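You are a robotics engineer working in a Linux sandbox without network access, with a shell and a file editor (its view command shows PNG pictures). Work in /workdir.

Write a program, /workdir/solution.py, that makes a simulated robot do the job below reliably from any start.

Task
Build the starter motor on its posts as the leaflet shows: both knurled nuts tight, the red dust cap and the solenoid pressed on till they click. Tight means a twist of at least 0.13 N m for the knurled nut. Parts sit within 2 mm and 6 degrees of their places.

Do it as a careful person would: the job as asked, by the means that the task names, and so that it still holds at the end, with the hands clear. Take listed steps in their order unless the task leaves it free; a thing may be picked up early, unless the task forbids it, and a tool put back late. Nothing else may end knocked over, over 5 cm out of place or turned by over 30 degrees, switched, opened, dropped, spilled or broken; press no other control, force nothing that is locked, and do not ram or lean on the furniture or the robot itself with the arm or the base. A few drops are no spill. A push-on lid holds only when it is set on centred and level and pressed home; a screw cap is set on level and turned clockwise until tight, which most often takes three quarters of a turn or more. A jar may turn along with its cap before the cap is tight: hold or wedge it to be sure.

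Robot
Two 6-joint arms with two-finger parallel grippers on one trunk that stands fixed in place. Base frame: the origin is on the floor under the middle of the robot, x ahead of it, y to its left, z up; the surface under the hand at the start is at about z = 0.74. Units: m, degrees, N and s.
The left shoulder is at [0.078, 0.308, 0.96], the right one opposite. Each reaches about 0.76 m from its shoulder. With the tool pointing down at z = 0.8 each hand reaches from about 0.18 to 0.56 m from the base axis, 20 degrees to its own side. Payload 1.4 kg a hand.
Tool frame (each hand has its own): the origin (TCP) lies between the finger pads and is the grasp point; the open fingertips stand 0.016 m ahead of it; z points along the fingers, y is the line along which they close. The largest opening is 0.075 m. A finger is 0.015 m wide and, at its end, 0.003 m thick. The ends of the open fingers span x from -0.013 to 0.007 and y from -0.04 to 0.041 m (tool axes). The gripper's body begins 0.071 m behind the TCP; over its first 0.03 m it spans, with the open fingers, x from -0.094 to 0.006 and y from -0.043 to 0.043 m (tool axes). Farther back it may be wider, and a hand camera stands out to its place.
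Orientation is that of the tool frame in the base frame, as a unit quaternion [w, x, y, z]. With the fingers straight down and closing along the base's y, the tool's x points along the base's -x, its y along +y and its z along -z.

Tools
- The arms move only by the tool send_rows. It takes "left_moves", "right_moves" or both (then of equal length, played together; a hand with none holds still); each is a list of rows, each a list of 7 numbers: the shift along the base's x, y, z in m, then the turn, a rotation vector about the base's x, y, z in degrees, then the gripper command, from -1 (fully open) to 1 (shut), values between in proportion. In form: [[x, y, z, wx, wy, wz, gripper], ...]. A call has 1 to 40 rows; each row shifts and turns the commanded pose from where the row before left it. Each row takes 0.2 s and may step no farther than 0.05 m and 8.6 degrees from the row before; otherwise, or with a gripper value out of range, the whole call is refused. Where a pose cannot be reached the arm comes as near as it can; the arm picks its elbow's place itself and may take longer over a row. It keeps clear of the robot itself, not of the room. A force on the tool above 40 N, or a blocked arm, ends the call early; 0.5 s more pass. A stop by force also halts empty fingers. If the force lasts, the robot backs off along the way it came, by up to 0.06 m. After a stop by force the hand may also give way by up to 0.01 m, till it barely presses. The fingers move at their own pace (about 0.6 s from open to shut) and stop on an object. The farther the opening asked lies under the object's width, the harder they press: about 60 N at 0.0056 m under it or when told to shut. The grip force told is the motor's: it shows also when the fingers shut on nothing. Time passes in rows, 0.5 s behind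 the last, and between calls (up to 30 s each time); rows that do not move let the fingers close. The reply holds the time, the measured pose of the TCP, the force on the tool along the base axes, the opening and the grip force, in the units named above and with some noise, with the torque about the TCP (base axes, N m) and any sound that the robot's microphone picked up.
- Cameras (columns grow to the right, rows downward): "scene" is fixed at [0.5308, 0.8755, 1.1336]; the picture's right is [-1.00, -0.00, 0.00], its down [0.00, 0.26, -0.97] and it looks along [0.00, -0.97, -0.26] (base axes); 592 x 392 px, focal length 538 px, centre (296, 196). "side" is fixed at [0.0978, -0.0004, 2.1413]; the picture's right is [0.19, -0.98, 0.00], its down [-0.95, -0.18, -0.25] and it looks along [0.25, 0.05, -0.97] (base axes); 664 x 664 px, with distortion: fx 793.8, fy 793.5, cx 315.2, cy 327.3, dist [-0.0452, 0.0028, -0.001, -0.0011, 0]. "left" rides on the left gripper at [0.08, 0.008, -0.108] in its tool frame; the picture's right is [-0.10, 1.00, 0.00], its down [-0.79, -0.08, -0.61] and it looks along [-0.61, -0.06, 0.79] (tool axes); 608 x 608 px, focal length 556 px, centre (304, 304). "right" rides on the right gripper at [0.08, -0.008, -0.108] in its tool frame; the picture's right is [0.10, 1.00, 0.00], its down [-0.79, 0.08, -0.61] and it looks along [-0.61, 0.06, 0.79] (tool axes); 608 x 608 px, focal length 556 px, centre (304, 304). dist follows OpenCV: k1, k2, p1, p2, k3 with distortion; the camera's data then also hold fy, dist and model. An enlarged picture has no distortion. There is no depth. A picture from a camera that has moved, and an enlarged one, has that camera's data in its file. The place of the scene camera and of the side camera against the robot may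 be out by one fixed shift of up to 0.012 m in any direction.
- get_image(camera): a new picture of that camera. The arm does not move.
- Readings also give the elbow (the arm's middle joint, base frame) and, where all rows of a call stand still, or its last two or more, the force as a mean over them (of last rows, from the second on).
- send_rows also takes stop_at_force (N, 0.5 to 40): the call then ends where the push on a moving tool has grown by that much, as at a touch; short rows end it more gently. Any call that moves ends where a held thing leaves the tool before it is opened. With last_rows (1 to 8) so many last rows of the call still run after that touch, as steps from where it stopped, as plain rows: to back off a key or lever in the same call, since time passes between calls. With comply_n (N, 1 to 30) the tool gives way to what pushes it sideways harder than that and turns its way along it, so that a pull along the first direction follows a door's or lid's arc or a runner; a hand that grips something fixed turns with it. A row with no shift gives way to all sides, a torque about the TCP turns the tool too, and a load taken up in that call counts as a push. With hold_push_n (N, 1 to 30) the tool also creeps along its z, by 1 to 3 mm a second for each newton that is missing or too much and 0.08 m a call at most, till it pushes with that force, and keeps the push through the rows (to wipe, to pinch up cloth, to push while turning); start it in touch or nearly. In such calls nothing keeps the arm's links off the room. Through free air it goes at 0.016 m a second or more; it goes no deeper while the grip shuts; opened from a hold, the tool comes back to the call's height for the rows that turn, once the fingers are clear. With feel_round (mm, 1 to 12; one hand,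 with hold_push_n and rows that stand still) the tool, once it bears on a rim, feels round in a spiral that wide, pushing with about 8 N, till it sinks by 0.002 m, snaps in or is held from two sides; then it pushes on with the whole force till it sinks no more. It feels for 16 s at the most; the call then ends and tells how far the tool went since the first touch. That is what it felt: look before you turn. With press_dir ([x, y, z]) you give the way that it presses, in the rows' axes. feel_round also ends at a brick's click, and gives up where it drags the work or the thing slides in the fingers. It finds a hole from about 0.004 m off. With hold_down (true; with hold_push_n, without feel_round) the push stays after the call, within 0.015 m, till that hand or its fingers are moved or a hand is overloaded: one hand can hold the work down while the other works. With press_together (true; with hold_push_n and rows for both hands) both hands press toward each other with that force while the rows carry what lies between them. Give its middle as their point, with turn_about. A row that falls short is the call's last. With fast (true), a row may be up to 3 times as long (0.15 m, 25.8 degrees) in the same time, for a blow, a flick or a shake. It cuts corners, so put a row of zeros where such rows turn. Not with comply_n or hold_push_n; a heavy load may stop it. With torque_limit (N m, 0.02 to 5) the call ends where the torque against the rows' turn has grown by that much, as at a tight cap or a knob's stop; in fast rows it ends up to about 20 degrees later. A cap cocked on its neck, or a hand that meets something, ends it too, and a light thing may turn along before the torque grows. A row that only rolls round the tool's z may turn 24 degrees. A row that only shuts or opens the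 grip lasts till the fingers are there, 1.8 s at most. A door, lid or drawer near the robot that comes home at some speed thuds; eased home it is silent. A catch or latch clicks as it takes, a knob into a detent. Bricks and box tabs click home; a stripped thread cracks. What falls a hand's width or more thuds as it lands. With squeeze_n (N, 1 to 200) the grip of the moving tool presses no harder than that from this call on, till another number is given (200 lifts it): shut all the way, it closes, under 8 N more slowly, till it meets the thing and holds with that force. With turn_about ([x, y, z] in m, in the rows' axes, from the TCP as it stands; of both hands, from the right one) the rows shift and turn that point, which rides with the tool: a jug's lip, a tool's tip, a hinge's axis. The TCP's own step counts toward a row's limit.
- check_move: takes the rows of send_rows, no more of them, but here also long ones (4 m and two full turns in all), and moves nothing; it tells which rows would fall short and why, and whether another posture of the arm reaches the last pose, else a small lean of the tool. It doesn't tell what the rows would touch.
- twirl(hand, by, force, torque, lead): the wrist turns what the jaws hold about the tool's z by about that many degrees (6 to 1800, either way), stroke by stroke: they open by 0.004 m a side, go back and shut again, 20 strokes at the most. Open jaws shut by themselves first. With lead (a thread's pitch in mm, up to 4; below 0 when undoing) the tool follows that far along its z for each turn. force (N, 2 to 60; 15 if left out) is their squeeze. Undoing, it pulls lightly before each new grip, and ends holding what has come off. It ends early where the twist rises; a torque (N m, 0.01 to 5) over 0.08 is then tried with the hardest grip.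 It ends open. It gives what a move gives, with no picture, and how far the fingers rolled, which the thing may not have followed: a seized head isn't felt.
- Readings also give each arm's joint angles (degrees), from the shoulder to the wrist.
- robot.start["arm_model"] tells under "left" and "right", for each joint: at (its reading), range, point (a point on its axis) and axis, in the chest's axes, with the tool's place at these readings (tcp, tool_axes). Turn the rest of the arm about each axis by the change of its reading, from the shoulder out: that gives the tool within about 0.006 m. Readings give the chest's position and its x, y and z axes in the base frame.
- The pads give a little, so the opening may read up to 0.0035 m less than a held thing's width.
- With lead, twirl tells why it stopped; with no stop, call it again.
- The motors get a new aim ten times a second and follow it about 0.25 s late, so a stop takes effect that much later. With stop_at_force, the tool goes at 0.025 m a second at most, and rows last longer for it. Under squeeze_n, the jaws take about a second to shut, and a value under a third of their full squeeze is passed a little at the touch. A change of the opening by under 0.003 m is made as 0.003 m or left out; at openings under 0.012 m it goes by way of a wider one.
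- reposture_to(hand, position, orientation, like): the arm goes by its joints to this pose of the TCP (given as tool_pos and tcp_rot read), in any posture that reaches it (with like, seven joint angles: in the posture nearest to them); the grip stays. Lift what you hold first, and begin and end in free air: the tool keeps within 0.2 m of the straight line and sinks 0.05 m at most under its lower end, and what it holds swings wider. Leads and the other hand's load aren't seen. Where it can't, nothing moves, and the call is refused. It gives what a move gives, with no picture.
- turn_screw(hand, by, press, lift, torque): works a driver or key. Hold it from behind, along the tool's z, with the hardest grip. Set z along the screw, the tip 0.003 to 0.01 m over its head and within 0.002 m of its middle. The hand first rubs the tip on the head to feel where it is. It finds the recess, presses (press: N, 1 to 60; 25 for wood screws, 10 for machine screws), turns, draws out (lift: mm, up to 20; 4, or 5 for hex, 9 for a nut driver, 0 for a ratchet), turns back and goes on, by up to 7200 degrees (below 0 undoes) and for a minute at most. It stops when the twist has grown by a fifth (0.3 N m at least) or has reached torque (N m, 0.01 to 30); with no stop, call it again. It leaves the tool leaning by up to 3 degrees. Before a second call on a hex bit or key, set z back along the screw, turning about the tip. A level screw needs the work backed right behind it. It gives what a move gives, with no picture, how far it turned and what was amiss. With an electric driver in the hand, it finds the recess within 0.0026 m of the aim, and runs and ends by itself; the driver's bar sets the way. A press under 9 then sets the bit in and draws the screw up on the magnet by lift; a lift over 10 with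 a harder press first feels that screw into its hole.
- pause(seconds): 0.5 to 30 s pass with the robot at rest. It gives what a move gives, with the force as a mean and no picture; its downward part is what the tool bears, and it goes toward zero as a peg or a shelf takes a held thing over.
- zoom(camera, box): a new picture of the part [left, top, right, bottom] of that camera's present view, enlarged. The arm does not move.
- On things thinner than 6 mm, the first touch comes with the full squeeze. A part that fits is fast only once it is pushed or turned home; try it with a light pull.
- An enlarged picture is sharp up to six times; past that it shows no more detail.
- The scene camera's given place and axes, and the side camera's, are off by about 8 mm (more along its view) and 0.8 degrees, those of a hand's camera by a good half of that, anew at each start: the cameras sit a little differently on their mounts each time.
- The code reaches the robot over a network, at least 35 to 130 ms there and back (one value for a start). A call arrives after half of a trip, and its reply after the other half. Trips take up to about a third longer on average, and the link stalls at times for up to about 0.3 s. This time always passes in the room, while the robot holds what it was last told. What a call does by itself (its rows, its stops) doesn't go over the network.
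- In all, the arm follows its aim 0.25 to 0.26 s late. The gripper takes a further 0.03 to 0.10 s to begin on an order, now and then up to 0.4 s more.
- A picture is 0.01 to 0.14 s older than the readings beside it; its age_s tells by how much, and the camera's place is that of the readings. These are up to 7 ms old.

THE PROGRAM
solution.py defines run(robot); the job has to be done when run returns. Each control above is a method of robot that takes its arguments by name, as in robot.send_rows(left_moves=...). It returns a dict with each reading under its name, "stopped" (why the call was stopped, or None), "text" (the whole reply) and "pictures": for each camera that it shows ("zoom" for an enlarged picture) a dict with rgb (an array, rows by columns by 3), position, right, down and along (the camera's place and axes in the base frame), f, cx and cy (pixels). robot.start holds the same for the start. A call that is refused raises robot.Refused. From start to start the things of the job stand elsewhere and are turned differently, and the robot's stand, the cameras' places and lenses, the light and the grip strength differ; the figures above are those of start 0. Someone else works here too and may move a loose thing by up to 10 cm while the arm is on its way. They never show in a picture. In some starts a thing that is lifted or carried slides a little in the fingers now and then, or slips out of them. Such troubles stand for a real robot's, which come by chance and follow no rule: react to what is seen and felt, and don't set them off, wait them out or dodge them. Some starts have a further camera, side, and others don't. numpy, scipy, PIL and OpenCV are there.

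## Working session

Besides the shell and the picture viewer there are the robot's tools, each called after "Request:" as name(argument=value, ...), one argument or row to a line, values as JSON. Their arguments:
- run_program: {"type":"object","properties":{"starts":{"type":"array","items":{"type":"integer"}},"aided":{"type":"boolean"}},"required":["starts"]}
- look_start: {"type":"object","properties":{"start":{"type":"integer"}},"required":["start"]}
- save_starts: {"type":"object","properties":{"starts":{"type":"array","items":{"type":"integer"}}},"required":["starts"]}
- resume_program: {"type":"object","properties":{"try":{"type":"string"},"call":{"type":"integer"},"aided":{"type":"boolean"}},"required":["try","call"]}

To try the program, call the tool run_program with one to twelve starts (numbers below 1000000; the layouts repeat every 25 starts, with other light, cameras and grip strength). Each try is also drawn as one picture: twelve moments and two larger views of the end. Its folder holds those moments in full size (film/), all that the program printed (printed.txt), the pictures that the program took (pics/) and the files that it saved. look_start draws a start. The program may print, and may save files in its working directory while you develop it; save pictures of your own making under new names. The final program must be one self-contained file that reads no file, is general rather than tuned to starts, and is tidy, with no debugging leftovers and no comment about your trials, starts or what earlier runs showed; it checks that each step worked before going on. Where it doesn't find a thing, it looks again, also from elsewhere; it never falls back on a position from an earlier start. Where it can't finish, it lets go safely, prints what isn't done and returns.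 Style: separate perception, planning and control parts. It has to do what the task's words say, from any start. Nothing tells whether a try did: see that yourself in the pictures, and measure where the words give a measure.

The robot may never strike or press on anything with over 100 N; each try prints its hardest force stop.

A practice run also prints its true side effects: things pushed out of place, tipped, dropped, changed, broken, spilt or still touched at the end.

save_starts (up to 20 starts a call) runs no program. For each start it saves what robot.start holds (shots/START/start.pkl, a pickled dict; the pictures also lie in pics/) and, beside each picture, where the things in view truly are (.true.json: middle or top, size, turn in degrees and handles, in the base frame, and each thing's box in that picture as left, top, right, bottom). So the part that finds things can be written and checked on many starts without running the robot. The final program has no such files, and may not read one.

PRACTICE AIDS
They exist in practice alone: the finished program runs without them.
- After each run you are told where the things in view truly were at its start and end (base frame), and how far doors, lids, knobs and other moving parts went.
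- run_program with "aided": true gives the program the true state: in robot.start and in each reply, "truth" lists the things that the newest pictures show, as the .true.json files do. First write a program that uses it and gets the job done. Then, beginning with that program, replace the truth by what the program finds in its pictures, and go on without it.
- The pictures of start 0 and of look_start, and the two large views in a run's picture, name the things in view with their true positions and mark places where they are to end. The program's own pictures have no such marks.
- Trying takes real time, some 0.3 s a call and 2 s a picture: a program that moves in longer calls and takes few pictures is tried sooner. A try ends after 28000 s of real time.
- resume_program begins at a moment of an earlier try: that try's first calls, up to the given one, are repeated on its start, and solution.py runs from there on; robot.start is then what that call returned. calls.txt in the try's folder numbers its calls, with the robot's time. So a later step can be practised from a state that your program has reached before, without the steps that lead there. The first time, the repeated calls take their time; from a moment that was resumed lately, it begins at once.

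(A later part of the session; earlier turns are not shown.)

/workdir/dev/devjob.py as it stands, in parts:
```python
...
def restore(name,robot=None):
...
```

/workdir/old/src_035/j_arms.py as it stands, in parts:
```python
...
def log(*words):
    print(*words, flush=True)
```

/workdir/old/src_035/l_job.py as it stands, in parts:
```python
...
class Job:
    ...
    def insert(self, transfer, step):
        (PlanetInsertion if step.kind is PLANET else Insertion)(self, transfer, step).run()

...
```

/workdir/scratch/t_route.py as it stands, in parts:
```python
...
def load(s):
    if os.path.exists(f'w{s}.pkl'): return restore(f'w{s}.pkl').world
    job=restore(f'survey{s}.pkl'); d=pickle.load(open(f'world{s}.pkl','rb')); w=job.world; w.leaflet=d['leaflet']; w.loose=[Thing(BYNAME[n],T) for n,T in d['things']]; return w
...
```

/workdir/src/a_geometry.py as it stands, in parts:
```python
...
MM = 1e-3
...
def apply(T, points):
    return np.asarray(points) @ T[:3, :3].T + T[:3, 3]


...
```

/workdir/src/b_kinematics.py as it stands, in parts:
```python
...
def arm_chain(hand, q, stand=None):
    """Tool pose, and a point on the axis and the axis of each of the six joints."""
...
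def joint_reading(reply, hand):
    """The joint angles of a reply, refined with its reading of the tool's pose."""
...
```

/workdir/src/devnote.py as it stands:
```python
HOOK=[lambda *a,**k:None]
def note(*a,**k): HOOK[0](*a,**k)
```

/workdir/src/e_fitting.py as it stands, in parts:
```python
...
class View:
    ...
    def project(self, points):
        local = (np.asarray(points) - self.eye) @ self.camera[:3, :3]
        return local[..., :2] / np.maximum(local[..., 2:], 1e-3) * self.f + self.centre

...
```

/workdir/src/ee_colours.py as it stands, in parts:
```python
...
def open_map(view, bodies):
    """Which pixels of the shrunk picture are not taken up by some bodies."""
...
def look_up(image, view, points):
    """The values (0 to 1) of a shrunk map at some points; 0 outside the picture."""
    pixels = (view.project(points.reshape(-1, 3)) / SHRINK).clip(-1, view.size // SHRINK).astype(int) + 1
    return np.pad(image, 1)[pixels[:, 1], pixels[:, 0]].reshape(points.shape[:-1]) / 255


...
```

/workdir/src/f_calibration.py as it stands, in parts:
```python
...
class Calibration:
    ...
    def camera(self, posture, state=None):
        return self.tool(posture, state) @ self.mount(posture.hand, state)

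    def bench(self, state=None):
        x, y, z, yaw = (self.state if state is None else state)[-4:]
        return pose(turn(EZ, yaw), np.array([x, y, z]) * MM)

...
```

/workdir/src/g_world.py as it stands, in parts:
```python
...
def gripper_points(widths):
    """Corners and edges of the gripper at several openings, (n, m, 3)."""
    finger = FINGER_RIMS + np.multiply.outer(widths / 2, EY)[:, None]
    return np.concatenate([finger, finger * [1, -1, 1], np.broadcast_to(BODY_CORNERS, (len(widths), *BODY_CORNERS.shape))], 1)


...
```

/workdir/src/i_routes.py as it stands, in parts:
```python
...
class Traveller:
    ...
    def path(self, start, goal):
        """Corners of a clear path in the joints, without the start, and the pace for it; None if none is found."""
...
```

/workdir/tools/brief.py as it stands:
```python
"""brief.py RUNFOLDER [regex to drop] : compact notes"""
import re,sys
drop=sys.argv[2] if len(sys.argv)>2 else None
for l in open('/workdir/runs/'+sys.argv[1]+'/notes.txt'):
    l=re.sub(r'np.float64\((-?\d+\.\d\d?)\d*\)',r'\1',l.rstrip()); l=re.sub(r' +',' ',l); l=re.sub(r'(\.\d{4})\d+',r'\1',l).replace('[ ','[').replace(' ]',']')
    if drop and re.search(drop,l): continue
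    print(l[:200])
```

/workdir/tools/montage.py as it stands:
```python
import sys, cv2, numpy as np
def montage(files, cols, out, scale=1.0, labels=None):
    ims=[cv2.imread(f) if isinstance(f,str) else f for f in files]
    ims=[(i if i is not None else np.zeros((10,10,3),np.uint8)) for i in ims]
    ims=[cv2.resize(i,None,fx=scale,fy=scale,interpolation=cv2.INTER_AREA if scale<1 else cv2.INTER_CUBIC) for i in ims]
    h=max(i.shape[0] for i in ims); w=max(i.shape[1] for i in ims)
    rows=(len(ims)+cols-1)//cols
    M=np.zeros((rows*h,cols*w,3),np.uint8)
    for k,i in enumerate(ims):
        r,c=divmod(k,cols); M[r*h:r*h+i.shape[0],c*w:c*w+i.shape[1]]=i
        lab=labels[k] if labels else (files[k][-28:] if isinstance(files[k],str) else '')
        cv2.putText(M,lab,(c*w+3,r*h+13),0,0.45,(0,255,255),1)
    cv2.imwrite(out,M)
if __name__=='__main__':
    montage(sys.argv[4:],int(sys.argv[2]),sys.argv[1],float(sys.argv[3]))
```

View /workdir/runs/040_start13/film.png

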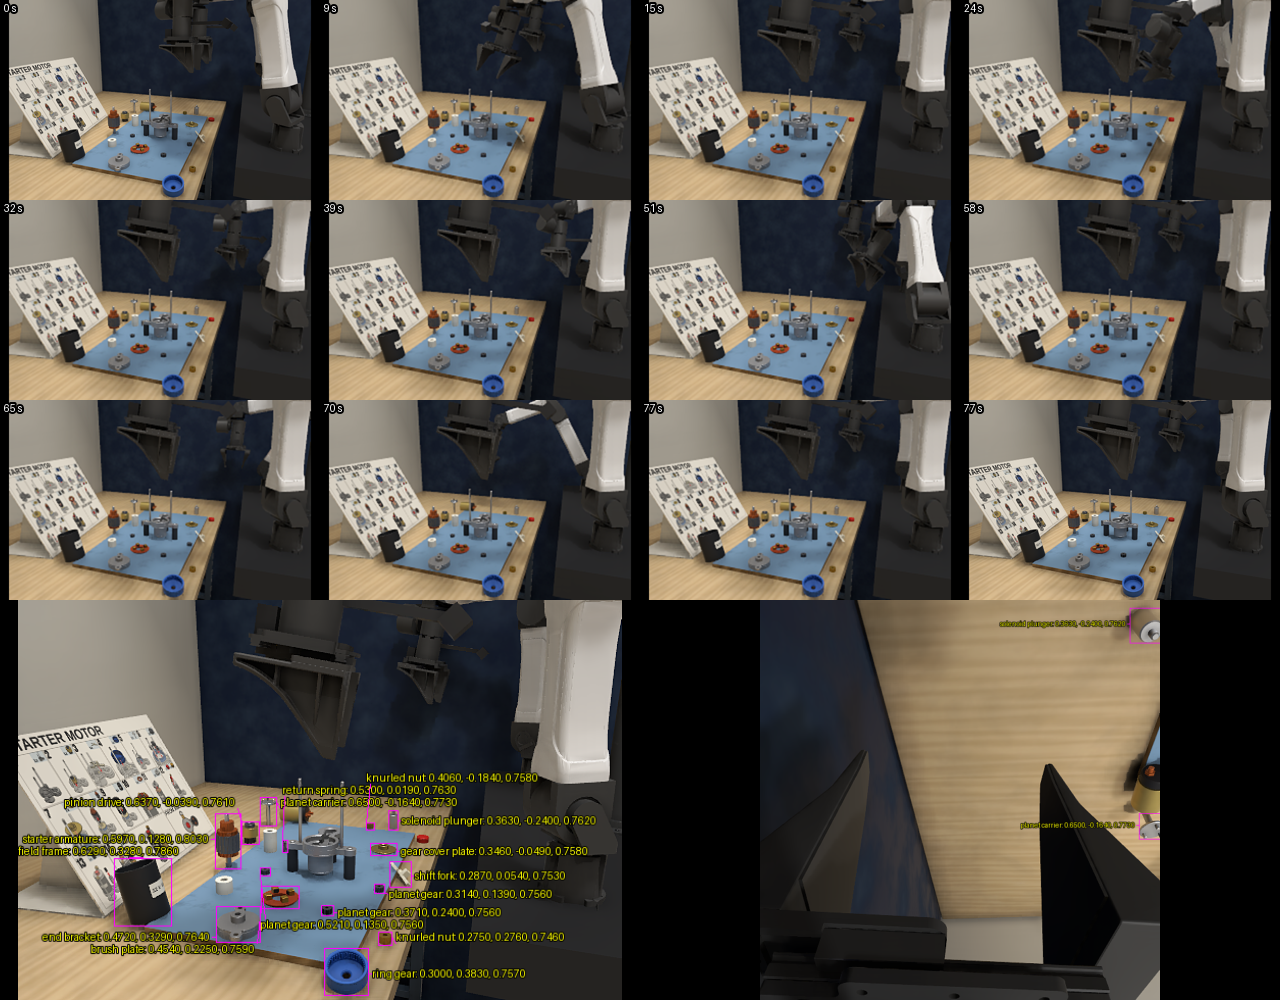

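```bash
cd /workdir; cat > scratch/t_stop.py <<'EOF'
import sys; sys.path.insert(0,'/workdir/dev')
import os; os.chdir('/workdir/scratch')
from devjob import *
for r in sys.argv[1:]:
    L=pickle.load(open(f'/workdir/runs/{r}/log.pkl','rb'))
    for e in L:
        rp=e['reply']
        if rp.get('stopped') and 'left the tool' not in rp['stopped']:
            h='right' if 'right hand' in rp['stopped'] else 'left'
            q=joint_reading(rp,h); T,J,_=arm_chain(h,q)
            pts=apply(T,gripper_points(np.array([rp[h+'_width']]))[0])
            print(r,e['n'],rp['stopped'][:70]); print('   q',q,'tcp',T[:3,3]/MM,'F',rp[h+'_wrist_force'],'ymin hand',pts[:,1].min()/MM,'joints y',J[:,1]/MM)
            print('   elbow',J[2]/MM,'wrist',J[3]/MM,J[4]/MM)
EOF
python3 scratch/t_stop.py 040_start13 040_start22 040_start19; cat src/b_kinematics.py | sed -n 1,50p
```

```text
040_start13 39 stopped in row 8 (right hand): the force on the tool passed its limit 
   q [ -18.36    2.83  101.5    54.48   76.22 -105.6 ] tcp [ 424.99 -422.74  996.44] F [-3.1, 4.0, -1.8] ymin hand -540.4716216306925 joints y [-300.   -306.3  -310.4  -389.83 -398.26 -398.26]
   elbow [  91.34 -310.4  1223.68] wrist [ 330.73 -389.83 1221.16] [ 356.13 -398.26 1152.17]
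040_start22 31 stopped in row 5 (right hand): the arm was blocked; the commanded pose
   q [-38.39  -3.27 106.03  79.3   82.68 -33.04] tcp [ 224.23 -433.46  987.45] F [-0.8, 0.8, -0.9] ymin hand -513.2428922557284 joints y [-300.   -312.42 -303.07 -459.7  -458.05 -458.05]
   elbow [  63.88 -303.07 1223.57] wrist [ 261.55 -459.7  1227.97] [ 259.47 -458.05 1154.01]
040_start19 422 stopped in row 10 (right hand): the arm was blocked (forearm on someth
   q [-40.61   8.75 109.24  47.32  85.18  32.51] tcp [ 334.2  -485.69  919.54] F [-1.4, 5.0, -0.5] ymin hand -583.2342121526403 joints y [-300.   -313.02 -339.16 -498.31 -510.52 -510.52]
   elbow [ 105.67 -339.16 1220.93] wrist [ 291.28 -498.31 1158.9 ] [ 305.52 -510.52 1087.32]
040_start19 437 stopped in row 12 (right hand): the force on the tool passed its limit
   q [ -31.92    7.61  106.01   81.9    93.65 -102.22] tcp [ 243.03 -477.04  947.41] F [-2.7, 6.6, 0.7] ymin hand -592.7040938856608 joints y [-300.   -310.57 -329.06 -460.46 -449.99 -449.99]
   elbow [ 106.66 -329.06 1221.67] wrist [ 317.6  -460.46 1178.47] [ 300.79 -449.99 1107.17]
040_start19 440 stopped in row 16 (right hand): the arm was blocked (forearm on someth
   q [-43.69  12.7  117.16  54.77  87.22  -2.51] tcp [ 238.76 -462.26  870.71] F [-0.4, 3.8, 1.1] ymin hand -568.1437744421286 joints y [-300.   -313.81 -353.91 -510.37 -506.24 -506.24]
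   elbow [ 116.44 -353.91 1217.54] wrist [ 280.23 -510.37 1106.57] [ 275.91 -506.24 1032.81]
040_start19 452 stopped in row 9 (right hand): the arm was blocked; the commanded pose
   q [-55.34  -5.49 115.52  75.41  73.19  91.58] tcp [ 262.57 -434.44  975.62] F [-0.2, 0.4, 0.5] ymin hand -551.1725107628233 joints y [-300.   -316.45 -295.68 -501.93 -496.15 -496.15]
   elbow [  57.01 -295.68 1222.79] wrist [ 199.59 -501.93 1195.22] [ 195.6  -496.15 1121.56]
from a_geometry import *

HANDS = ("left", "right")
SIDE = {"left": 1.0, "right": -1.0}
SHOULDER = np.array([0.06, 0.3, 0.96])
SHOULDER_OUT, UPPER_ARM, FOREARM, FOREARM_BEND, WRIST_LINK = 0.02, 0.264, 0.25224, 13.76, 0.074
WRIST_IN_TOOL = np.array([-0.044, 0.0, -0.1663])
HAND_MASS_AT, SAG_PER_METRE = np.array([-0.04, 0, -0.12]), np.array([0, 1.27, 0.7, 3.2, 3.4, 0])
JOINT_LOW = np.array([-148.0, -88.0, 2.0, -88.0, 2.0, -118.0])
JOINT_HIGH = np.array([173.0, 118.0, 175.0, 88.0, 178.0, 118.0])
# How each arm truly stands, against where its readings and orders take it to stand. The calibration keeps this up.
AS_READ = np.eye(4)
ARM_STANDS = {hand: AS_READ for hand in HANDS}


def arm_chain(hand, q, stand=None):
    """Tool pose, and a point on the axis and the axis of each of the six joints."""
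    side, stand = SIDE[hand], ARM_STANDS[hand] if stand is None else stand
    out = heading(-side * q[0])
    normal = cross(EZ, out)

    def leaning(degrees):
        return out * math.sin(math.radians(degrees)) + EZ * math.cos(math.radians(degrees))

    base = SHOULDER * [1, side, 1]
    shoulder = base + SHOULDER_OUT * out
    elbow = shoulder + UPPER_ARM * leaning(q[1])
    wrist = elbow + FOREARM * leaning(q[1] + q[2] - FOREARM_BEND)
    link = leaning(q[1] + q[2] + q[3])
    hinge = wrist + WRIST_LINK * link
    hinge_axis = side * cross(link, normal)
    R = turn(hinge_axis, q[4] - 90) @ np.column_stack([cross(normal, link), normal, link])
    roll_axis = -side * R[:, 2]
    R = turn(roll_axis, q[5]) @ R
    points = np.array([base, shoulder, elbow, wrist, hinge, hinge])
    axes = np.array([-side * EZ, normal, normal, normal, hinge_axis, roll_axis])
    return stand @ pose(R, hinge - R @ WRIST_IN_TOOL), apply(stand, points), axes @ stand[:3, :3].T


def solve_joints(hand, poses):
    """Joint angles for tool poses (n, 4, 4), and by how many degrees each stays inside the joints' ranges."""
    poses = inv(ARM_STANDS[hand]) @ np.asarray(poses).reshape(-1, 4, 4)
    side = SIDE[hand]
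    x, z = poses[:, :3, 0], poses[:, :3, 2]
    hinge = poses[:, :3, 3] + poses[:, :3, :3] @ WRIST_IN_TOOL - SHOULDER * [1, side, 1]
    yaw = np.arctan2(hinge[:, 1], hinge[:, 0])
    c, s, zero = np.cos(yaw), np.sin(yaw), np.zeros(len(yaw))
    out, normal = np.stack([c, s, zero], 1), np.stack([-s, c, zero], 1)
    pitch = np.arctan2((z * out).sum(1), z[:, 2]) % (2 * np.pi)
    swing = np.arcsin(np.clip((z * normal).sum(1), -1, 1))
```

```bash
cd /workdir; ls shots/13/ shots/13/pics; python3 tools/montage.py scratch/m.png 5 0.43 $(for s in $(seq 0 24); do ls shots/$s/pics/*scene.png; done)
```

```text
shots/13/:
pics
start.pkl

shots/13/pics:
000_left.json
000_left.png
000_left.true.json
000_right.json
000_right.png
000_right.true.json
000_scene.json
000_scene.png
000_scene.true.json
000_side.json
000_side.png
000_side.true.json
```

View /workdir/scratch/m.png

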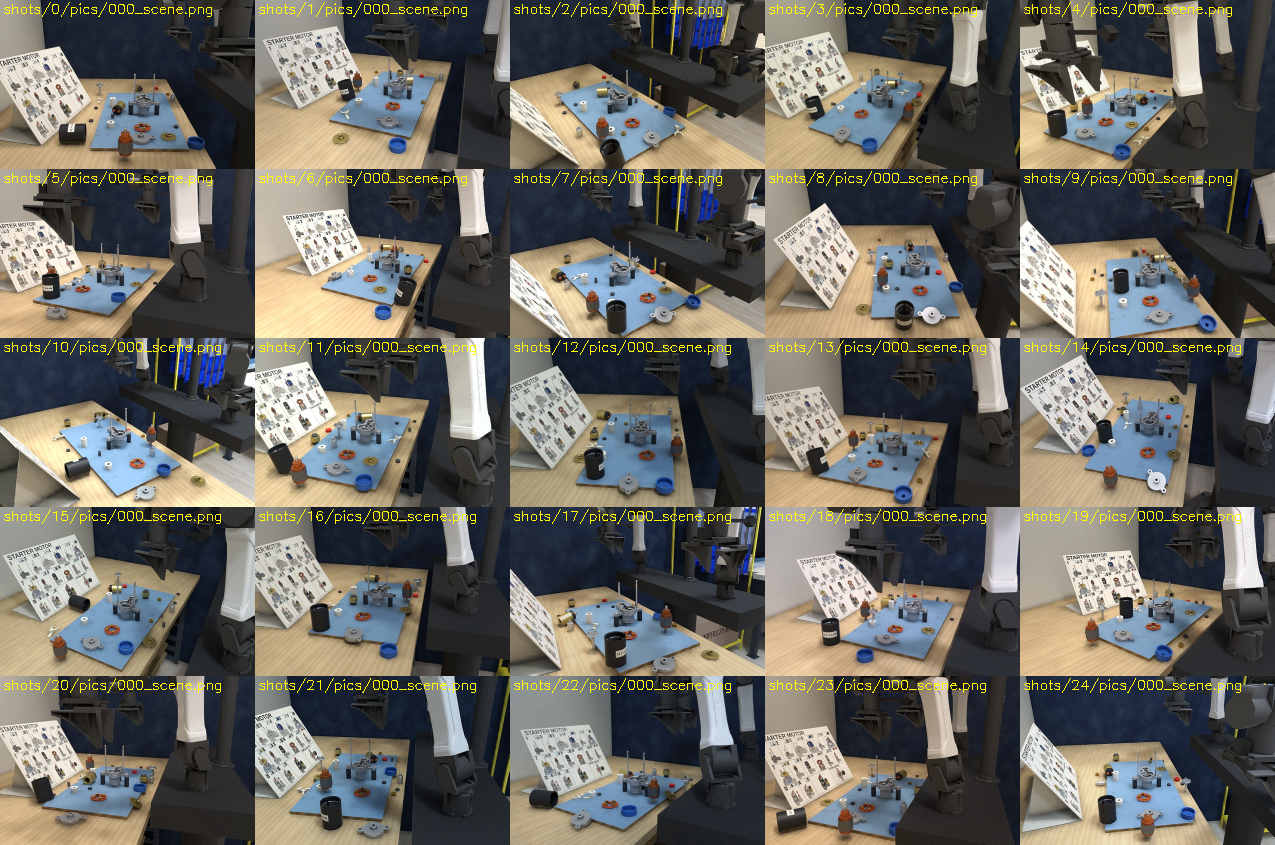

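```bash
cd /workdir; cat > scratch/t_wall.py <<'EOF'
import sys; sys.path.insert(0,'/workdir/dev')
import os; os.chdir('/workdir/scratch')
from devjob import *
ims=[]
for r in ['040_start8','040_start19','040_start21','040_start16']:
    f=sorted(glob.glob(f'/workdir/runs/{r}/find*.pkl'))[0]; job=restore(f); V=job.saved['views']; w=job.world
    xs,ys=np.meshgrid(np.arange(-0.5,0.6,0.002),np.arange(-0.85,0.85,0.002),indexing='ij')
    P=apply(w.bench,np.dstack([xs,ys,0*xs-0.0128]).reshape(-1,3)).reshape(*xs.shape,3)
    acc=np.zeros((*xs.shape,3)); n=np.zeros(xs.shape)
    for v in V:
        px=v.project(P).astype(np.float32); ok=look_up(open_map(v,[]),v,P)*(((P-v.eye)@v.camera[:3,2])>0)
        acc+=cv2.remap(v.rgb,px[...,0],px[...,1],cv2.INTER_LINEAR)*ok[...,None]; n+=ok
    im=(acc/np.maximum(n,1e-3)[...,None]).astype(np.uint8)[::-1,::-1,::-1].copy()
    for y in (-.6,-.65,-.7):
        c=int((0.85-y)/0.002); cv2.line(im,(c,0),(c,30),(0,255,0),1); cv2.line(im,(c,500),(c,550),(0,255,0),1)
    cv2.putText(im,'%s %s'%(r,(w.bench[:2,3]/MM).round()),(5,20),0,.6,(0,255,255))
    ims.append(im)
cv2.imwrite('m.png',cv2.resize(np.vstack([np.hstack(ims[:2]),np.hstack(ims[2:])]),None,fx=.8,fy=.8,interpolation=cv2.INTER_AREA))
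for r in (13,22): print(r,restore(f'/workdir/runs/040_start{r}/crash.pkl').world.bench[:3,3]/MM)
EOF
python3 scratch/t_wall.py
```

```text
13 [423.7  105.81 752.82]
22 [423.12 102.18 753.29]
```

View /workdir/scratch/m.png

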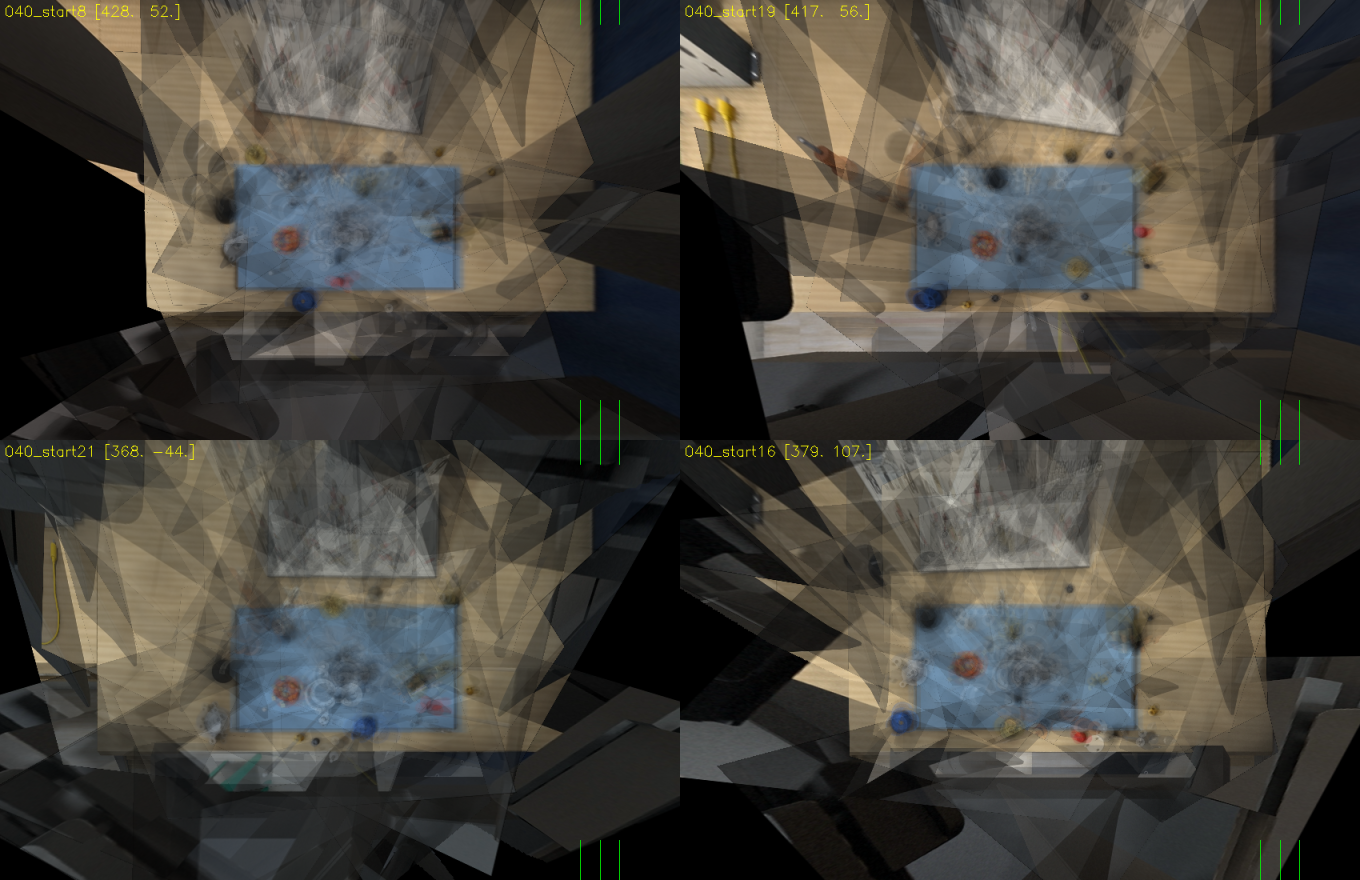

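```bash
cd /workdir; python3 tools/brief.py 040_start12 | awk '/STEP s4/,0' | grep -v "there is no way" | cut -c1-170 | head -130
```

```text
STEP s4 call 182 t 330 real 722 in calls 398 cpu 94 MB 341
111 330.4 == kind planet gear hand left cost 8.3 tilt -30.0 lift 0.01 direct True
112 348.3 locate score [0.63] n [100] moved [-0.08 0.02 0.12 0.27 -2.43 -0.02] paint 0.7
113 351.9 touch before -0.1299 error -0.5945 strain [-0. 0.33 0.33 -0.32 -0.08 0.09]
114 355.2 at grip miss [0.36 -0.06 -0.06 -0.2 -0.33 -0.09]
115 357.3 shut width 0.0138 miss [-0.92 0.02 -2.32 -0.14 -0.06 -0.12]
116 370.0 load score [0.57 0.71] n [82 88] anchors [0.78 0.75] moved [-0.33 0.22 0.33 -1.09 1.31 0.68]
117 370.0 miss miss [-1.24 -0.28 -7.94 0.79 -1.67 -0.64] foot [2.16 -0.02 84.94]
118 375.9 load score [0.58 0.69] n [82 88] anchors [0.77 0.74] moved [0.06 0.02 -0.07 -0.67 0.16 0.02]
119 375.9 miss miss [0.26 -0.15 0.39 1.22 -0.42 1.55] foot [0.65 -0.15 76.61]
120 377.6 swing foot [0.69 -0.39 74.75] strain [-0.13 0.39 -0.28 0.23 -0.28 0.01]
121 378.6 swing foot [-0.23 -0.15 72.69] strain [-0.13 0.52 -0.66 0.65 -0.28 0.02]
122 378.6 load score [0.55 0.71] n [82 87] anchors [0.76 0.74] moved [-0.02 -0.08 0.16 -0.1 0.28 0.12]
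123 378.6 miss miss [0.65 -0.1 -0.86 1.23 -0.69 1.49] foot [0.19 -0.18 73.54]
124 381.1 load score [0.65 0.68] n [82 85] anchors [0.76 0.74] moved [-0.02 0.04 0.04 0.36 0.15 0.07]
125 381.1 miss miss [0.2 0.04 1.06 0.81 -1.13 1.17] foot [0.64 -0.32 71.63]
126 382.6 swing foot [0.74 -0.31 70.89] strain [-0.03 0.41 -0.27 0.04 -0.27 -0.12]
127 383.6 swing foot [0.97 -0.37 69.93] strain [-0.08 0.52 -0.31 0.23 -0.27 -0.21]
128 383.6 tips tips 6.7165
129 384.7 load score [0.56 0.68] n [81 88] anchors [0.76 0.74] moved [-0.06 -0.01 -0.07 -0.27 0.32 0.15]
130 384.7 miss miss [0.69 -0.38 -1.28 0.27 -0.48 -0.05] foot [0.15 0.09 73.97]
131 387.6 load score [0.58 0.65] n [81 87] anchors [0.76 0.74] moved [-0. 0. -0.05 -0.04 0.1 0.06]
132 387.6 miss miss [0.32 -0.29 0.33 0.21 -0.26 -0.43] foot [0.52 -0. 72.36]
133 389.1 swing foot [0.58 -0.46 71.1] strain [-0.15 0.53 -0.29 0.48 -0.22 -0.41]
134 389.1 tips tips 6.7684
135 390.1 load score [0.59 0.69] n [82 88] anchors [0.75 0.74] moved [-0.01 -0.07 0.07 -0.26 0.08 0.04]
136 390.1 miss miss [0.59 1.6 -3.01 0.35 -0.22 1.87] foot [0.25 -0.98 75.7]
137 395.9 load score [0.66 0.66] n [82 87] anchors [0.75 0.74] moved [0. 0.06 -0.02 0.22 0.03 0.02]
138 395.9 miss miss [1.07 -0.32 0.12 -0.59 -0.36 2.05] foot [-0.23 0.94 72.57]
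139 398.4 load score [0.65 0.67] n [81 84] anchors [0.74 0.74] moved [-0.12 -0.01 0.04 -0.03 0.49 0.27]
140 398.4 miss miss [-0.05 0.04 0.35 -0.47 -0.57 1.8] foot [0.89 0.57 72.34]
141 399.8 swing foot [0.9 0.83 70.59] strain [0.04 0.37 0.44 0.1 -0.06 -0.2]
142 400.9 swing foot [0.72 0.7 70.43] strain [0.12 0.43 0.67 -0.19 0.01 -0.13]
143 401.9 swing foot [0.79 0.71 70.43] strain [0.05 0.64 0.67 -0.18 -0. -0.22]
144 401.9 tips tips 6.5880
145 402.8 load score [0.58 0.68] n [82 87] anchors [0.76 0.75] moved [0.11 -0.08 0.01 -0.47 -0.3 -0.17]
146 402.8 miss miss [2.84 0.21 -1.23 0.59 0.25 0.22] foot [-2.01 -1.4 73.92]
147 408.4 load score [0.61 0.69] n [82 86] anchors [0.77 0.74] moved [0. 0.08 0.02 0.12 -0.17 -0.07]
148 408.4 miss miss [-1.31 0.73 -1.51 0.34 0.57 -0.88] foot [2.14 -1.93 74.2]
149 414.0 load score [0.65 0.71] n [81 85] anchors [0.76 0.75] moved [-0.08 0.03 -0. -0.3 0.31 0.15]
150 414.0 miss miss [2.01 -0.85 2.88 0.22 -1.32 -1.53] foot [-1.17 -0.34 69.8]
151 416.5 swing foot [-0.99 -0.29 67.5] strain [-0.07 -0.05 0.1 -0.19 -0.13 0.23]
152 420.2 after score [0.52 0.63] n [102 80] moved [0.13 -0.27 0.15 0.16 0.11 0.] anchors [0.73 0.75] paint 0.78
STEP s5 call 266 t 420 real 944 in calls 589 cpu 110 MB 358
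153 420.2 == kind planet gear hand left cost 3.9 tilt -15.0 lift 0.01 direct True
154 431.1 locate score [0.73] n [112] moved [-1.22 0.13 0.13 0.59 0.57 -0.1] paint 0.82
155 434.9 touch before -0.3374 error -0.4249 strain [0. 0.52 0.31 -0.43 0.21 0.14]
156 443.2 at grip miss [-0.3 0.48 -0.6 0.16 -0.03 0.69]
157 445.2 shut width 0.0138 miss [0.08 -0.53 -0.62 -0.09 -0.09 0.72]
158 452.6 TROUBLE trouble the planet gear has left the hand
159 464.9 after score [0.33 0.47] n [71 104] moved [0.01 -0.19 -0.22 0.4 0.29 0.] anchors [0.79 0.77] paint 0.44
160 481.5 after score [0.42 0.54] n [67 92] moved [0.02 -0.19 -0.19 0.66 0.21 0.03] anchors [0.81 0.77] paint 0.68
STEP s6 call 299 t 482 real 1004 in calls 640 cpu 116 MB 358
161 481.5 == kind planet gear hand right cost 3.0 tilt 50.0 lift 0.0 direct False
162 488.6 locate score [0.81] n [103] moved [0.56 0.06 0.42 -0.11 0.81 0.] paint 0.85
163 497.8 at grip miss [-1.08 -0.46 -0.34 -0.25 0.03 0.23]
164 499.7 shut width 0.0138 miss [-0.82 -0.38 -0.22 -0.25 0. 0.04]
165 513.4 set over 0.1772 strain [0.1 0.32 -0.08 0.55 0.31 0.06]
166 514.4 set over 0.1814 strain [0.07 0.46 -0.01 0.52 0.31 0.05]
167 516.5 == kind planet gear hand left cost 3.7 tilt -15.0 lift 0.01 direct True
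168 527.7 locate score [0.69] n [112] moved [-1.56 1.35 0.1 0.42 0.67 -0.01] paint 0.7
169 531.6 touch before -0.0950 error -0.1844 strain [0.09 0.83 -0.23 -0.5 0.18 0.04]
170 535.9 at grip miss [-0.63 -0.2 -0.16 -0.22 -0.21 -0.46]
171 538.0 shut width 0.0138 miss [0.2 -0.33 0.57 -0.25 -0.29 -0.61]
172 553.4 load score [0.61 0.73] n [78 44] anchors [0.79 0.77] moved [-0.16 -0.59 -0.11 0.41 -0.13 -0.]
173 553.4 miss miss [0.71 0.32 -5.06 -0.35 -0.22 0.04] foot [-0.04 -1.02 82.06]
174 555.2 load score [0.67 0.68] n [78 43] anchors [0.78 0.78] moved [0.02 0.06 0.08 0.26 -0.04 0.01]
175 555.2 miss miss [0.39 0.49 -1.32 -0.5 -0.01 -0.] foot [0.28 -1.19 78.32]
176 556.7 swing foot [-2.58 2.55 70.43] strain [0.05 0.67 -1.64 0.92 0.04 -0.09]
177 556.7 load score [0.7 0.6] n [78 25] anchors [0.78 0.78] moved [-0.02 -0.11 -0.04 -0.48 0.22 0.01]
178 556.7 miss miss [2.65 -3.21 1.01 -0.69 -0.7 0.02] foot [-2.19 2.73 70.99]
179 562.4 load score [0.63 0.6] n [78 25] anchors [0.78 0.77] moved [0.02 -0.02 0.18 -0.72 0.09 0.04]
180 562.4 miss miss [0.84 -0.76 0.47 0.96 0.32 -1.38] foot [-0.38 0.27 71.53]
181 568.0 load score [0.65 0.63] n [78 27] anchors [0.77 0.77] moved [-0.09 -0.16 -0.46 -0.14 0.05 -0.02]
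182 568.0 miss miss [1.06 -0.55 0.78 1.34 -0.2 0.38] foot [-0.6 0.07 71.22]
183 572.8 tips tips 5.0579
184 572.8 load score [0.71 0.73] n [78 40] anchors [0.78 0.78] moved [0.01 0.08 0.08 0.51 -0.12 -0.01]
185 574.2 load score [0.65 0.72] n [78 44] anchors [0.78 0.78] moved [0.03 -0.07 -0.01 -0.39 -0.02 0.09]
186 574.2 miss miss [-0.19 -1.04 -2.4 0.74 0.13 0.01] foot [0.65 0.56 74.4]
187 579.2 load score [0.7 0.59] n [78 28] anchors [0.78 0.77] moved [-0.02 0.05 0.11 0.16 0.02 -0.01]
188 579.2 miss miss [0.17 0.41 0.07 0.41 -0.4 0.63] foot [0.29 -0.89 71.93]
189 580.6 swing foot [-0.25 -0.78 70.81] strain [-0.11 0.36 -0. -0. -0.07 0.02]
190 581.6 swing foot [-1.44 0.38 69.8] strain [-0.07 0.41 0.01 -0.3 -0.05 -0.01]
191 582.6 swing foot [-1.1 0.38 69.79] strain [-0.04 0.57 -0.01 -0.23 -0.06 0.02]
192 582.6 tips tips 4.8732
193 582.6 load score [0.65 0.6] n [78 22] anchors [0.78 0.77] moved [0.07 0.17 0.39 -0.08 0.04 0.02]
194 584.1 load score [0.64 0.6] n [78 25] anchors [0.79 0.77] moved [0.02 0.07 0.13 0.13 0.05 -0.02]
195 584.1 miss miss [1.33 -0.57 0.76 -0.14 -0.19 -0.04] foot [-0.87 0.99 71.24]
196 588.0 load score [0.6 0.65] n [77 35] anchors [0.78 0.77] moved [-0.09 -0.12 -0.46 -0.02 -0.02 -0.01]
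197 588.0 miss miss [-0.26 0.42 -0.72 -0.11 -0.04 0.51] foot [0.72 -0. 72.72]
198 589.5 swing foot [-0.29 1.26 70.47] strain [0.01 0.2 0.23 -0.46 0. 0.14]
199 590.5 swing foot [-0.06 1.32 70.24] strain [0.04 0.36 0.27 -0.45 0.02 0.21]
200 591.4 swing foot [-0.27 1.52 69.82] strain [-0.05 0.55 0.15 -0.38 0.01 0.14]
201 591.4 tips tips 4.8041
202 591.4 load score [0.7 0.66] n [78 23] anchors [0.78 0.77] moved [0.13 0.21 0.5 0.67 -0.13 -0.01]
203 592.9 load score [0.67 0.65] n [77 22] anchors [0.78 0.78] moved [0.04 0.21 0.19 0.93 -0.09 -0.07]
204 592.9 miss miss [1.33 -2.94 1.09 -1.67 -0.08 0.28] foot [-0.87 1.56 70.91]
205 598.7 load score [0.72 0.5] n [78 28] anchors [0.78 0.77] moved [-0.07 -0.27 -0.35 -0.51 0.01 0.03]
206 598.7 miss miss [-1.28 0.17 -0.24 -0.03 0.1 0.63] foot [1.74 -1.55 72.24]
207 601.5 load score [0.69 0.59] n [78 25] anchors [0.78 0.78] moved [-0.08 -0.2 -0.18 -0.77 0.2 -0.04]
208 601.5 miss miss [0.03 -0.32 0.17 0.9 0.53 -1.73] foot [0.43 -1.06 71.83]
209 603.0 swing foot [0.41 -0.79 71.47] strain [0.02 0.51 0.22 0.01 -0.14 -0.08]
210 603.0 tips tips 4.6460
211 603.0 load score [0.67 0.55] n [77 24] anchors [0.78 0.78] moved [-0.02 0. -0.06 -0.05 0.05 -0.04]
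212 604.6 load score [0.65 0.63] n [78 31] anchors [0.78 0.78] moved [0.05 0.03 -0.02 -0.12 -0.08 0.06]
213 604.6 miss miss [-0.89 -0.7 -0.33 0.27 -0.03 -0.11] foot [0.45 0.21 72.33]
214 606.1 load score [0.73 0.66] n [78 26] anchors [0.77 0.78] moved [0.02 0.03 0.08 0.43 -0.19 0.03]
215 606.1 miss miss [-0.01 -0.01 0.14 0.13 -0.03 -0.41] foot [-0.43 -0.47 71.86]
216 607.6 swing foot [-0.63 -0.22 71.06] strain [0.11 0.42 -0.03 0.01 0.07 -0.03]
217 608.6 swing foot [-0.73 0.45 69.73] strain [0.11 0.63 -0.3 0.22 -0.05 -0.04]
218 608.6 tips tips 4.6634
219 608.6 load score [0.68 0.6] n [78 20] anchors [0.79 0.78] moved [0.07 0.12 0.24 -0.06 -0.05 0.03]
220 611.5 after score [0.64 0.67] n [105 52] moved [1.29 -0.59 0.16 -4.49 3.74 0.85] anchors [0.74 0.78] paint 0.83
221 636.5 after score [0.59 0.67] n [80 68] moved [2.37 -0.77 0.13 -4.62 -3.61 -1.19] anchors [0.78 0.77] paint 0.82
GAVE UP the planet gear could not be put in its place ['fit the planet gear']
STEP end call 434 t 671 real 2460 in calls 1050 cpu 827 MB 358
```

```bash
cd /workdir; python3 tools/brief.py 040_start16 | awk '/STEP s4/,0' | grep -v "there is no way" | grep -v " load \| miss miss" | cut -c1-150 | head -90; python3 tools/brief.py 040_start17 | awk '/STEP s4/,0' | head -20 | cut -c1-170
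```

```text
STEP s4 call 192 t 385 real 839 in calls 421 cpu 128 MB 371
126 385.2 == kind planet gear hand left cost 3.8 tilt -25.0 lift 0.01 direct True
127 400.4 locate score [0.66] n [113] moved [-0.79 0.61 0.08 0.29 -0.08 0.02] paint 0.85
128 404.5 touch before 0.0751 error -0.1163 strain [-0.23 0.45 0.11 -0.69 -0.47 -0.11]
129 411.3 at grip miss [-0.11 -0.45 0.1 -0.68 -0.24 0.03]
130 413.2 shut width 0.0147 miss [0.05 -0.38 0.19 -0.68 -0.24 0.04]
135 429.9 swing foot [-0.66 1.09 71.09] strain [-0.07 -0.21 0.17 -0.14 0.02 -0.06]
142 439.4 swing foot [1.13 -0.17 70.71] strain [0.08 0.4 0.54 -0.35 0.01 0.36]
143 440.5 swing foot [1.37 1.25 70.81] strain [-0.03 0.46 0.53 -0.56 -0.59 0.36]
144 440.5 tips tips 4.4775
150 448.6 swing foot [-0.53 -0.58 69.05] strain [-0.07 0.24 0.37 -0.06 0.09 -0.07]
151 449.6 swing foot [-1.69 0.07 67.13] strain [-0.1 0.13 0.22 -0.05 0.17 0.04]
152 452.1 after score [0.6] n [85] moved [-0.22 0.51 -0.12 1.79 0.78 -0.04] anchors [0.76] paint 0.27
153 468.4 after score [0.41 0.54] n [79 68] moved [-0.15 0.36 -0.21 0.97 0.17 -0.02] anchors [0.82 0.75] paint 0.52
STEP s5 call 248 t 468 real 992 in calls 548 cpu 141 MB 371
154 468.4 == kind planet gear hand left cost 4.2 tilt -25.0 lift 0.01 direct True
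155 481.9 locate score [0.61] n [112] moved [1.57 0.4 0.07 -0.2 0.33 -0.02] paint 0.84
156 486.2 touch before -0.0041 error -0.1882 strain [-0.04 0.75 -0.46 0.48 0.23 0.06]
157 493.9 at grip miss [-0.2 -0.59 0.13 0.57 -0.33 -0.36]
158 495.7 shut width 0.0145 miss [-0.5 0.44 -1.4 0.66 -0.23 -0.31]
163 512.7 swing foot [1.08 -0.72 72.84] strain [0. 0.39 -0.49 0.68 0.06 0.11]
166 514.4 swing foot [-0.14 -0.88 70.28] strain [-0.1 0.43 -0.53 0.66 0.15 0.]
167 515.4 swing foot [-0.2 -1.04 70.22] strain [-0.11 0.46 -0.25 0.35 0.19 -0.03]
168 515.4 tips tips 5.2509
173 522.5 swing foot [1. -0.07 69.89] strain [-0.03 0.3 -0.27 0.5 0.06 -0.07]
174 523.6 swing foot [0.18 -0.95 69.62] strain [-0.12 0.38 -0.31 0.47 0.34 -0.17]
175 524.6 swing foot [0.09 -0.95 69.62] strain [-0.12 0.56 -0.32 0.47 0.34 -0.17]
176 524.6 tips tips 5.2344
181 531.0 swing foot [0.18 0.95 70.9] strain [0.02 0.35 -0.33 0.22 0.03 -0.25]
182 532.0 swing foot [-0.01 0.92 70.66] strain [0.07 0.1 0.37 -0.6 0.12 -0.14]
183 533.1 swing foot [0.18 0.57 70.47] strain [-0.02 0.47 0.35 -0.49 0.14 -0.23]
184 533.1 tips tips 5.1033
190 538.3 swing foot [1.84 -1.4 69.92] strain [0.07 0.32 -0.45 0.42 0.13 -0.24]
191 539.3 swing foot [1.29 -2.47 70.11] strain [-0.02 0.24 -0.18 0.07 0.47 -0.23]
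192 540.3 swing foot [1.41 -2.43 70.05] strain [0.07 0.44 -0.17 0.09 0.53 -0.24]
193 541.4 swing foot [1.22 -2.8 70.] strain [0.04 0.44 0.1 -0.22 0.61 -0.24]
194 542.4 swing foot [1.19 -3.01 69.85] strain [0.02 0.6 0.13 -0.22 0.65 -0.22]
195 542.4 tips tips 5.2510
200 548.2 swing foot [-1.89 -0.22 70.36] strain [-0.26 0.4 -0.28 0.2 -0.08 -0.01]
201 549.2 swing foot [-1.89 -0.31 70.13] strain [-0.27 0.59 -0.25 0.2 -0.07 -0.]
202 549.2 tips tips 5.1839
210 564.9 swing foot [1.3 0.15 70.64] strain [0.1 0.62 -0.2 0.28 0.18 -0.09]
211 564.9 tips tips 5.3434
212 566.0 TROUBLE trouble the planet gear does not go in
213 568.8 == kind planet gear hand left cost 1.9 tilt -25.0 lift 0.01 direct True
218 579.7 swing foot [0.38 0.83 73.7] strain [0.1 0.4 -0.27 0.19 -0.17 0.12]
219 580.7 swing foot [-0.26 0.79 71.84] strain [0.06 0.24 -0.26 0.23 -0.17 0.08]
224 583.9 swing foot [0.59 -0.01 70.44] strain [0.02 0.42 -0.23 0.23 0.02 -0.01]
225 584.9 swing foot [0.18 -0.91 70.48] strain [0.01 0.56 -0.21 0.23 0.36 -0.04]
226 584.9 tips tips 5.4517
231 592.7 swing foot [1.01 -1.32 70.29] strain [-0.16 0.39 -0.17 0.27 0.04 -0.1]
232 593.8 swing foot [0.99 -1.54 70.23] strain [-0.12 0.62 -0.23 0.4 0.17 -0.1]
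233 593.8 tips tips 5.5971
240 602.6 swing foot [1.36 1.03 70.51] strain [-0.01 0.5 -0.06 0.1 0. -0.22]
241 602.6 tips tips 5.5247
246 611.1 swing foot [0.18 -0.17 70.12] strain [-0.09 0.51 0.04 -0.04 -0.2 -0.15]
247 611.1 tips tips 5.4131
250 613.9 swing foot [-0.44 0.3 70.52] strain [-0.15 0.5 0.03 0.1 -0.2 -0.05]
251 613.9 tips tips 5.5247
256 622.7 swing foot [1.47 -0.36 70.42] strain [0.09 0.42 0.19 0.25 0.19 -0.05]
257 623.7 swing foot [1.37 -0.42 70.27] strain [0.09 0.64 0.21 0.24 0.23 -0.03]
258 623.7 tips tips 5.4711
259 624.7 TROUBLE trouble the planet gear does not go in
260 627.6 == kind planet gear hand left cost 1.0 tilt -25.0 lift 0.0 direct False
261 641.6 set over 0.5098 strain [-0.01 0.65 0.22 -0.47 0.07 -0.01]
262 643.9 == kind planet gear hand left cost 4.4 tilt -25.0 lift 0.01 direct True
263 647.2 locate score [0.59] n [113] moved [0.2 0.67 0.11 -0.45 0.06 0.] paint 0.87
264 651.3 touch before 0.6384 error 0.4977 strain [0.02 0.47 0.53 -1.1 0.24 0.3]
265 660.0 at grip miss [-1.22 0.63 0.36 0.06 -0.69 0.77]
266 661.8 shut width 0.0139 miss [-0.55 0.9 -0.23 -0.02 -0.91 0.71]
271 674.6 swing foot [-0.28 0.05 71.34] strain [-0.02 -0.08 -0.37 0.24 -0.04 -0.06]
276 678.0 swing foot [1.29 -0.95 70.28] strain [-0.2 0.22 0.03 -0.15 -0.26 -0.09]
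277 679.1 swing foot [1.31 -1.08 69.92] strain [-0.17 0.37 0.04 -0.12 -0.16 -0.12]
278 680.1 swing foot [1.15 -1.31 69.93] strain [-0.17 0.25 0.45 -0.6 -0.06 -0.09]
279 681.1 swing foot [1.39 -1.34 69.73] strain [-0.16 0.43 0.46 -0.54 -0.05 -0.09]
280 682.2 swing foot [1.44 -1.68 69.64] strain [-0.17 0.6 0.42 -0.44 0.04 -0.09]
281 682.2 tips tips 5.6924
286 687.0 swing foot [-0.85 0.08 69.67] strain [0.17 0.27 -0.05 0.11 0.35 0.29]
287 688.0 swing foot [-0.92 -0.23 69.53] strain [0.13 0.37 0.03 0.07 0.39 0.31]
288 689.1 swing foot [-1.01 -0.43 69.46] strain [0.07 0.57 -0.05 0.15 0.4 0.29]
289 689.1 tips tips 5.7863
292 692.0 swing foot [-0.45 0.36 69.78] strain [0.01 0.64 -0.09 0.42 0.28 -0.14]
293 692.0 tips tips 5.7537
298 696.9 swing foot [-0.35 -1. 70.77] strain [-0.01 0.59 -0.3 0.25 0.01 -0.17]
299 696.9 tips tips 5.6495
306 704.4 swing foot [-0.81 0.14 70.7] strain [-0.08 0.52 -0.12 -0.06 -0.11 -0.14]
307 704.4 tips tips 5.7069
312 710.2 swing foot [0.24 0.17 70.12] strain [0.02 0.43 0.16 0.03 0.09 -0.01]
313 711.2 swing foot [0.26 -0.23 70.02] strain [-0.01 0.65 0.14 0.11 0.17 -0.03]
314 711.2 tips tips 5.7348
STEP s4 call 161 t 303 real 684 in calls 339 cpu 103 MB 353
110 302.6 == kind planet gear hand left cost 3.9 tilt -25.0 lift 0.01 direct True
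111 315.8 locate score [0.62] n [113] moved [-0.55 -0.28 0.09 0.13 -0.25 -0.] paint 0.62
112 319.5 touch before 0.4532 error 0.3900 strain [0.1 0.6 -0.03 -0.19 -0.1 0.07]
113 326.6 at grip miss [0.43 -0.19 -0.3 0.46 0.31 -0.06]
114 328.6 shut width 0.0136 miss [-0.2 1.28 -1.39 0.75 0.44 -0.03]
115 340.2 load score [0.57] n [84] anchors [0.8] moved [0.31 1.35 0.11 -0.01 0.02 -0.01]
116 340.2 miss miss [-0.73 -0.51 -6.17 0.47 0.33 0.06] foot [1.5 -0.37 83.17]
117 341.7 load score [0.54] n [83] anchors [0.79] moved [0.03 -0.05 0.02 -0.52 -0.05 0.1]
118 341.7 miss miss [-0.07 -0.42 1.39 0.85 -0.01 1.94] foot [0.83 -0.46 75.61]
119 342.9 swing foot [-0. 0.59 71.51] strain [0.05 -0.04 -0.19 0.24 0.07 0.22]
120 342.9 load score [0.57] n [84] anchors [0.78] moved [0.16 0.37 0.11 2.16 -0.49 -0.06]
121 342.9 miss miss [0.39 -1.48 0.43 -1.64 -0.1 2.05] foot [0.14 0.88 71.57]
122 345.2 load score [0.56] n [71] anchors [0.78] moved [0.32 0.65 6.93 -8.38 3.1 -0.47]
123 345.2 TROUBLE trouble the planet gear has shifted in the hand
124 348.2 TROUBLE trouble there is no way to grip the planet gear
125 348.2 TROUBLE trouble there is no way to grip the planet gear
126 348.2 TROUBLE trouble there is no way to grip the planet gear
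127 348.2 TROUBLE trouble there is no way to grip the planet gear
128 348.2 TROUBLE trouble there is no way to grip the planet gear
```

```bash
cd /workdir; ls runs/040_start12/n | sed -n '/^15[0-9]/p;/^16[0-1]/p;/^22/p' | grep jpg | tr '\n' ' '; python3 tools/montage.py scratch/m.png 2 0.55 runs/040_start12/n/{152_after,159_after,160_after,172_load,220_after,221_after}.jpg
```

```text
152_after.jpg 154_locate.jpg 159_after.jpg 160_after.jpg 220_after.jpg 221_after.jpg 
```

```bash
cd /workdir; python3 tools/montage.py scratch/m.png 2 0.6 runs/040_start12/n/{152_after,159_after,160_after,172_load,220_after,221_after}.jpg; python3 tools/montage.py scratch/m2.png 2 0.6 runs/040_start16/n/{152_after,153_after,159_load,169_load,177_load,244_load}.jpg; ls runs/040_start16/n | grep jpg | sed -n '/^1[5-7]/p;/^24/p' | tr '\n' ' '
```

```text
152_after.jpg 153_after.jpg 155_locate.jpg 159_load.jpg 161_load.jpg 164_load.jpg 169_load.jpg 171_load.jpg 177_load.jpg 179_load.jpg 242_load.jpg 244_load.jpg 248_load.jpg 
```

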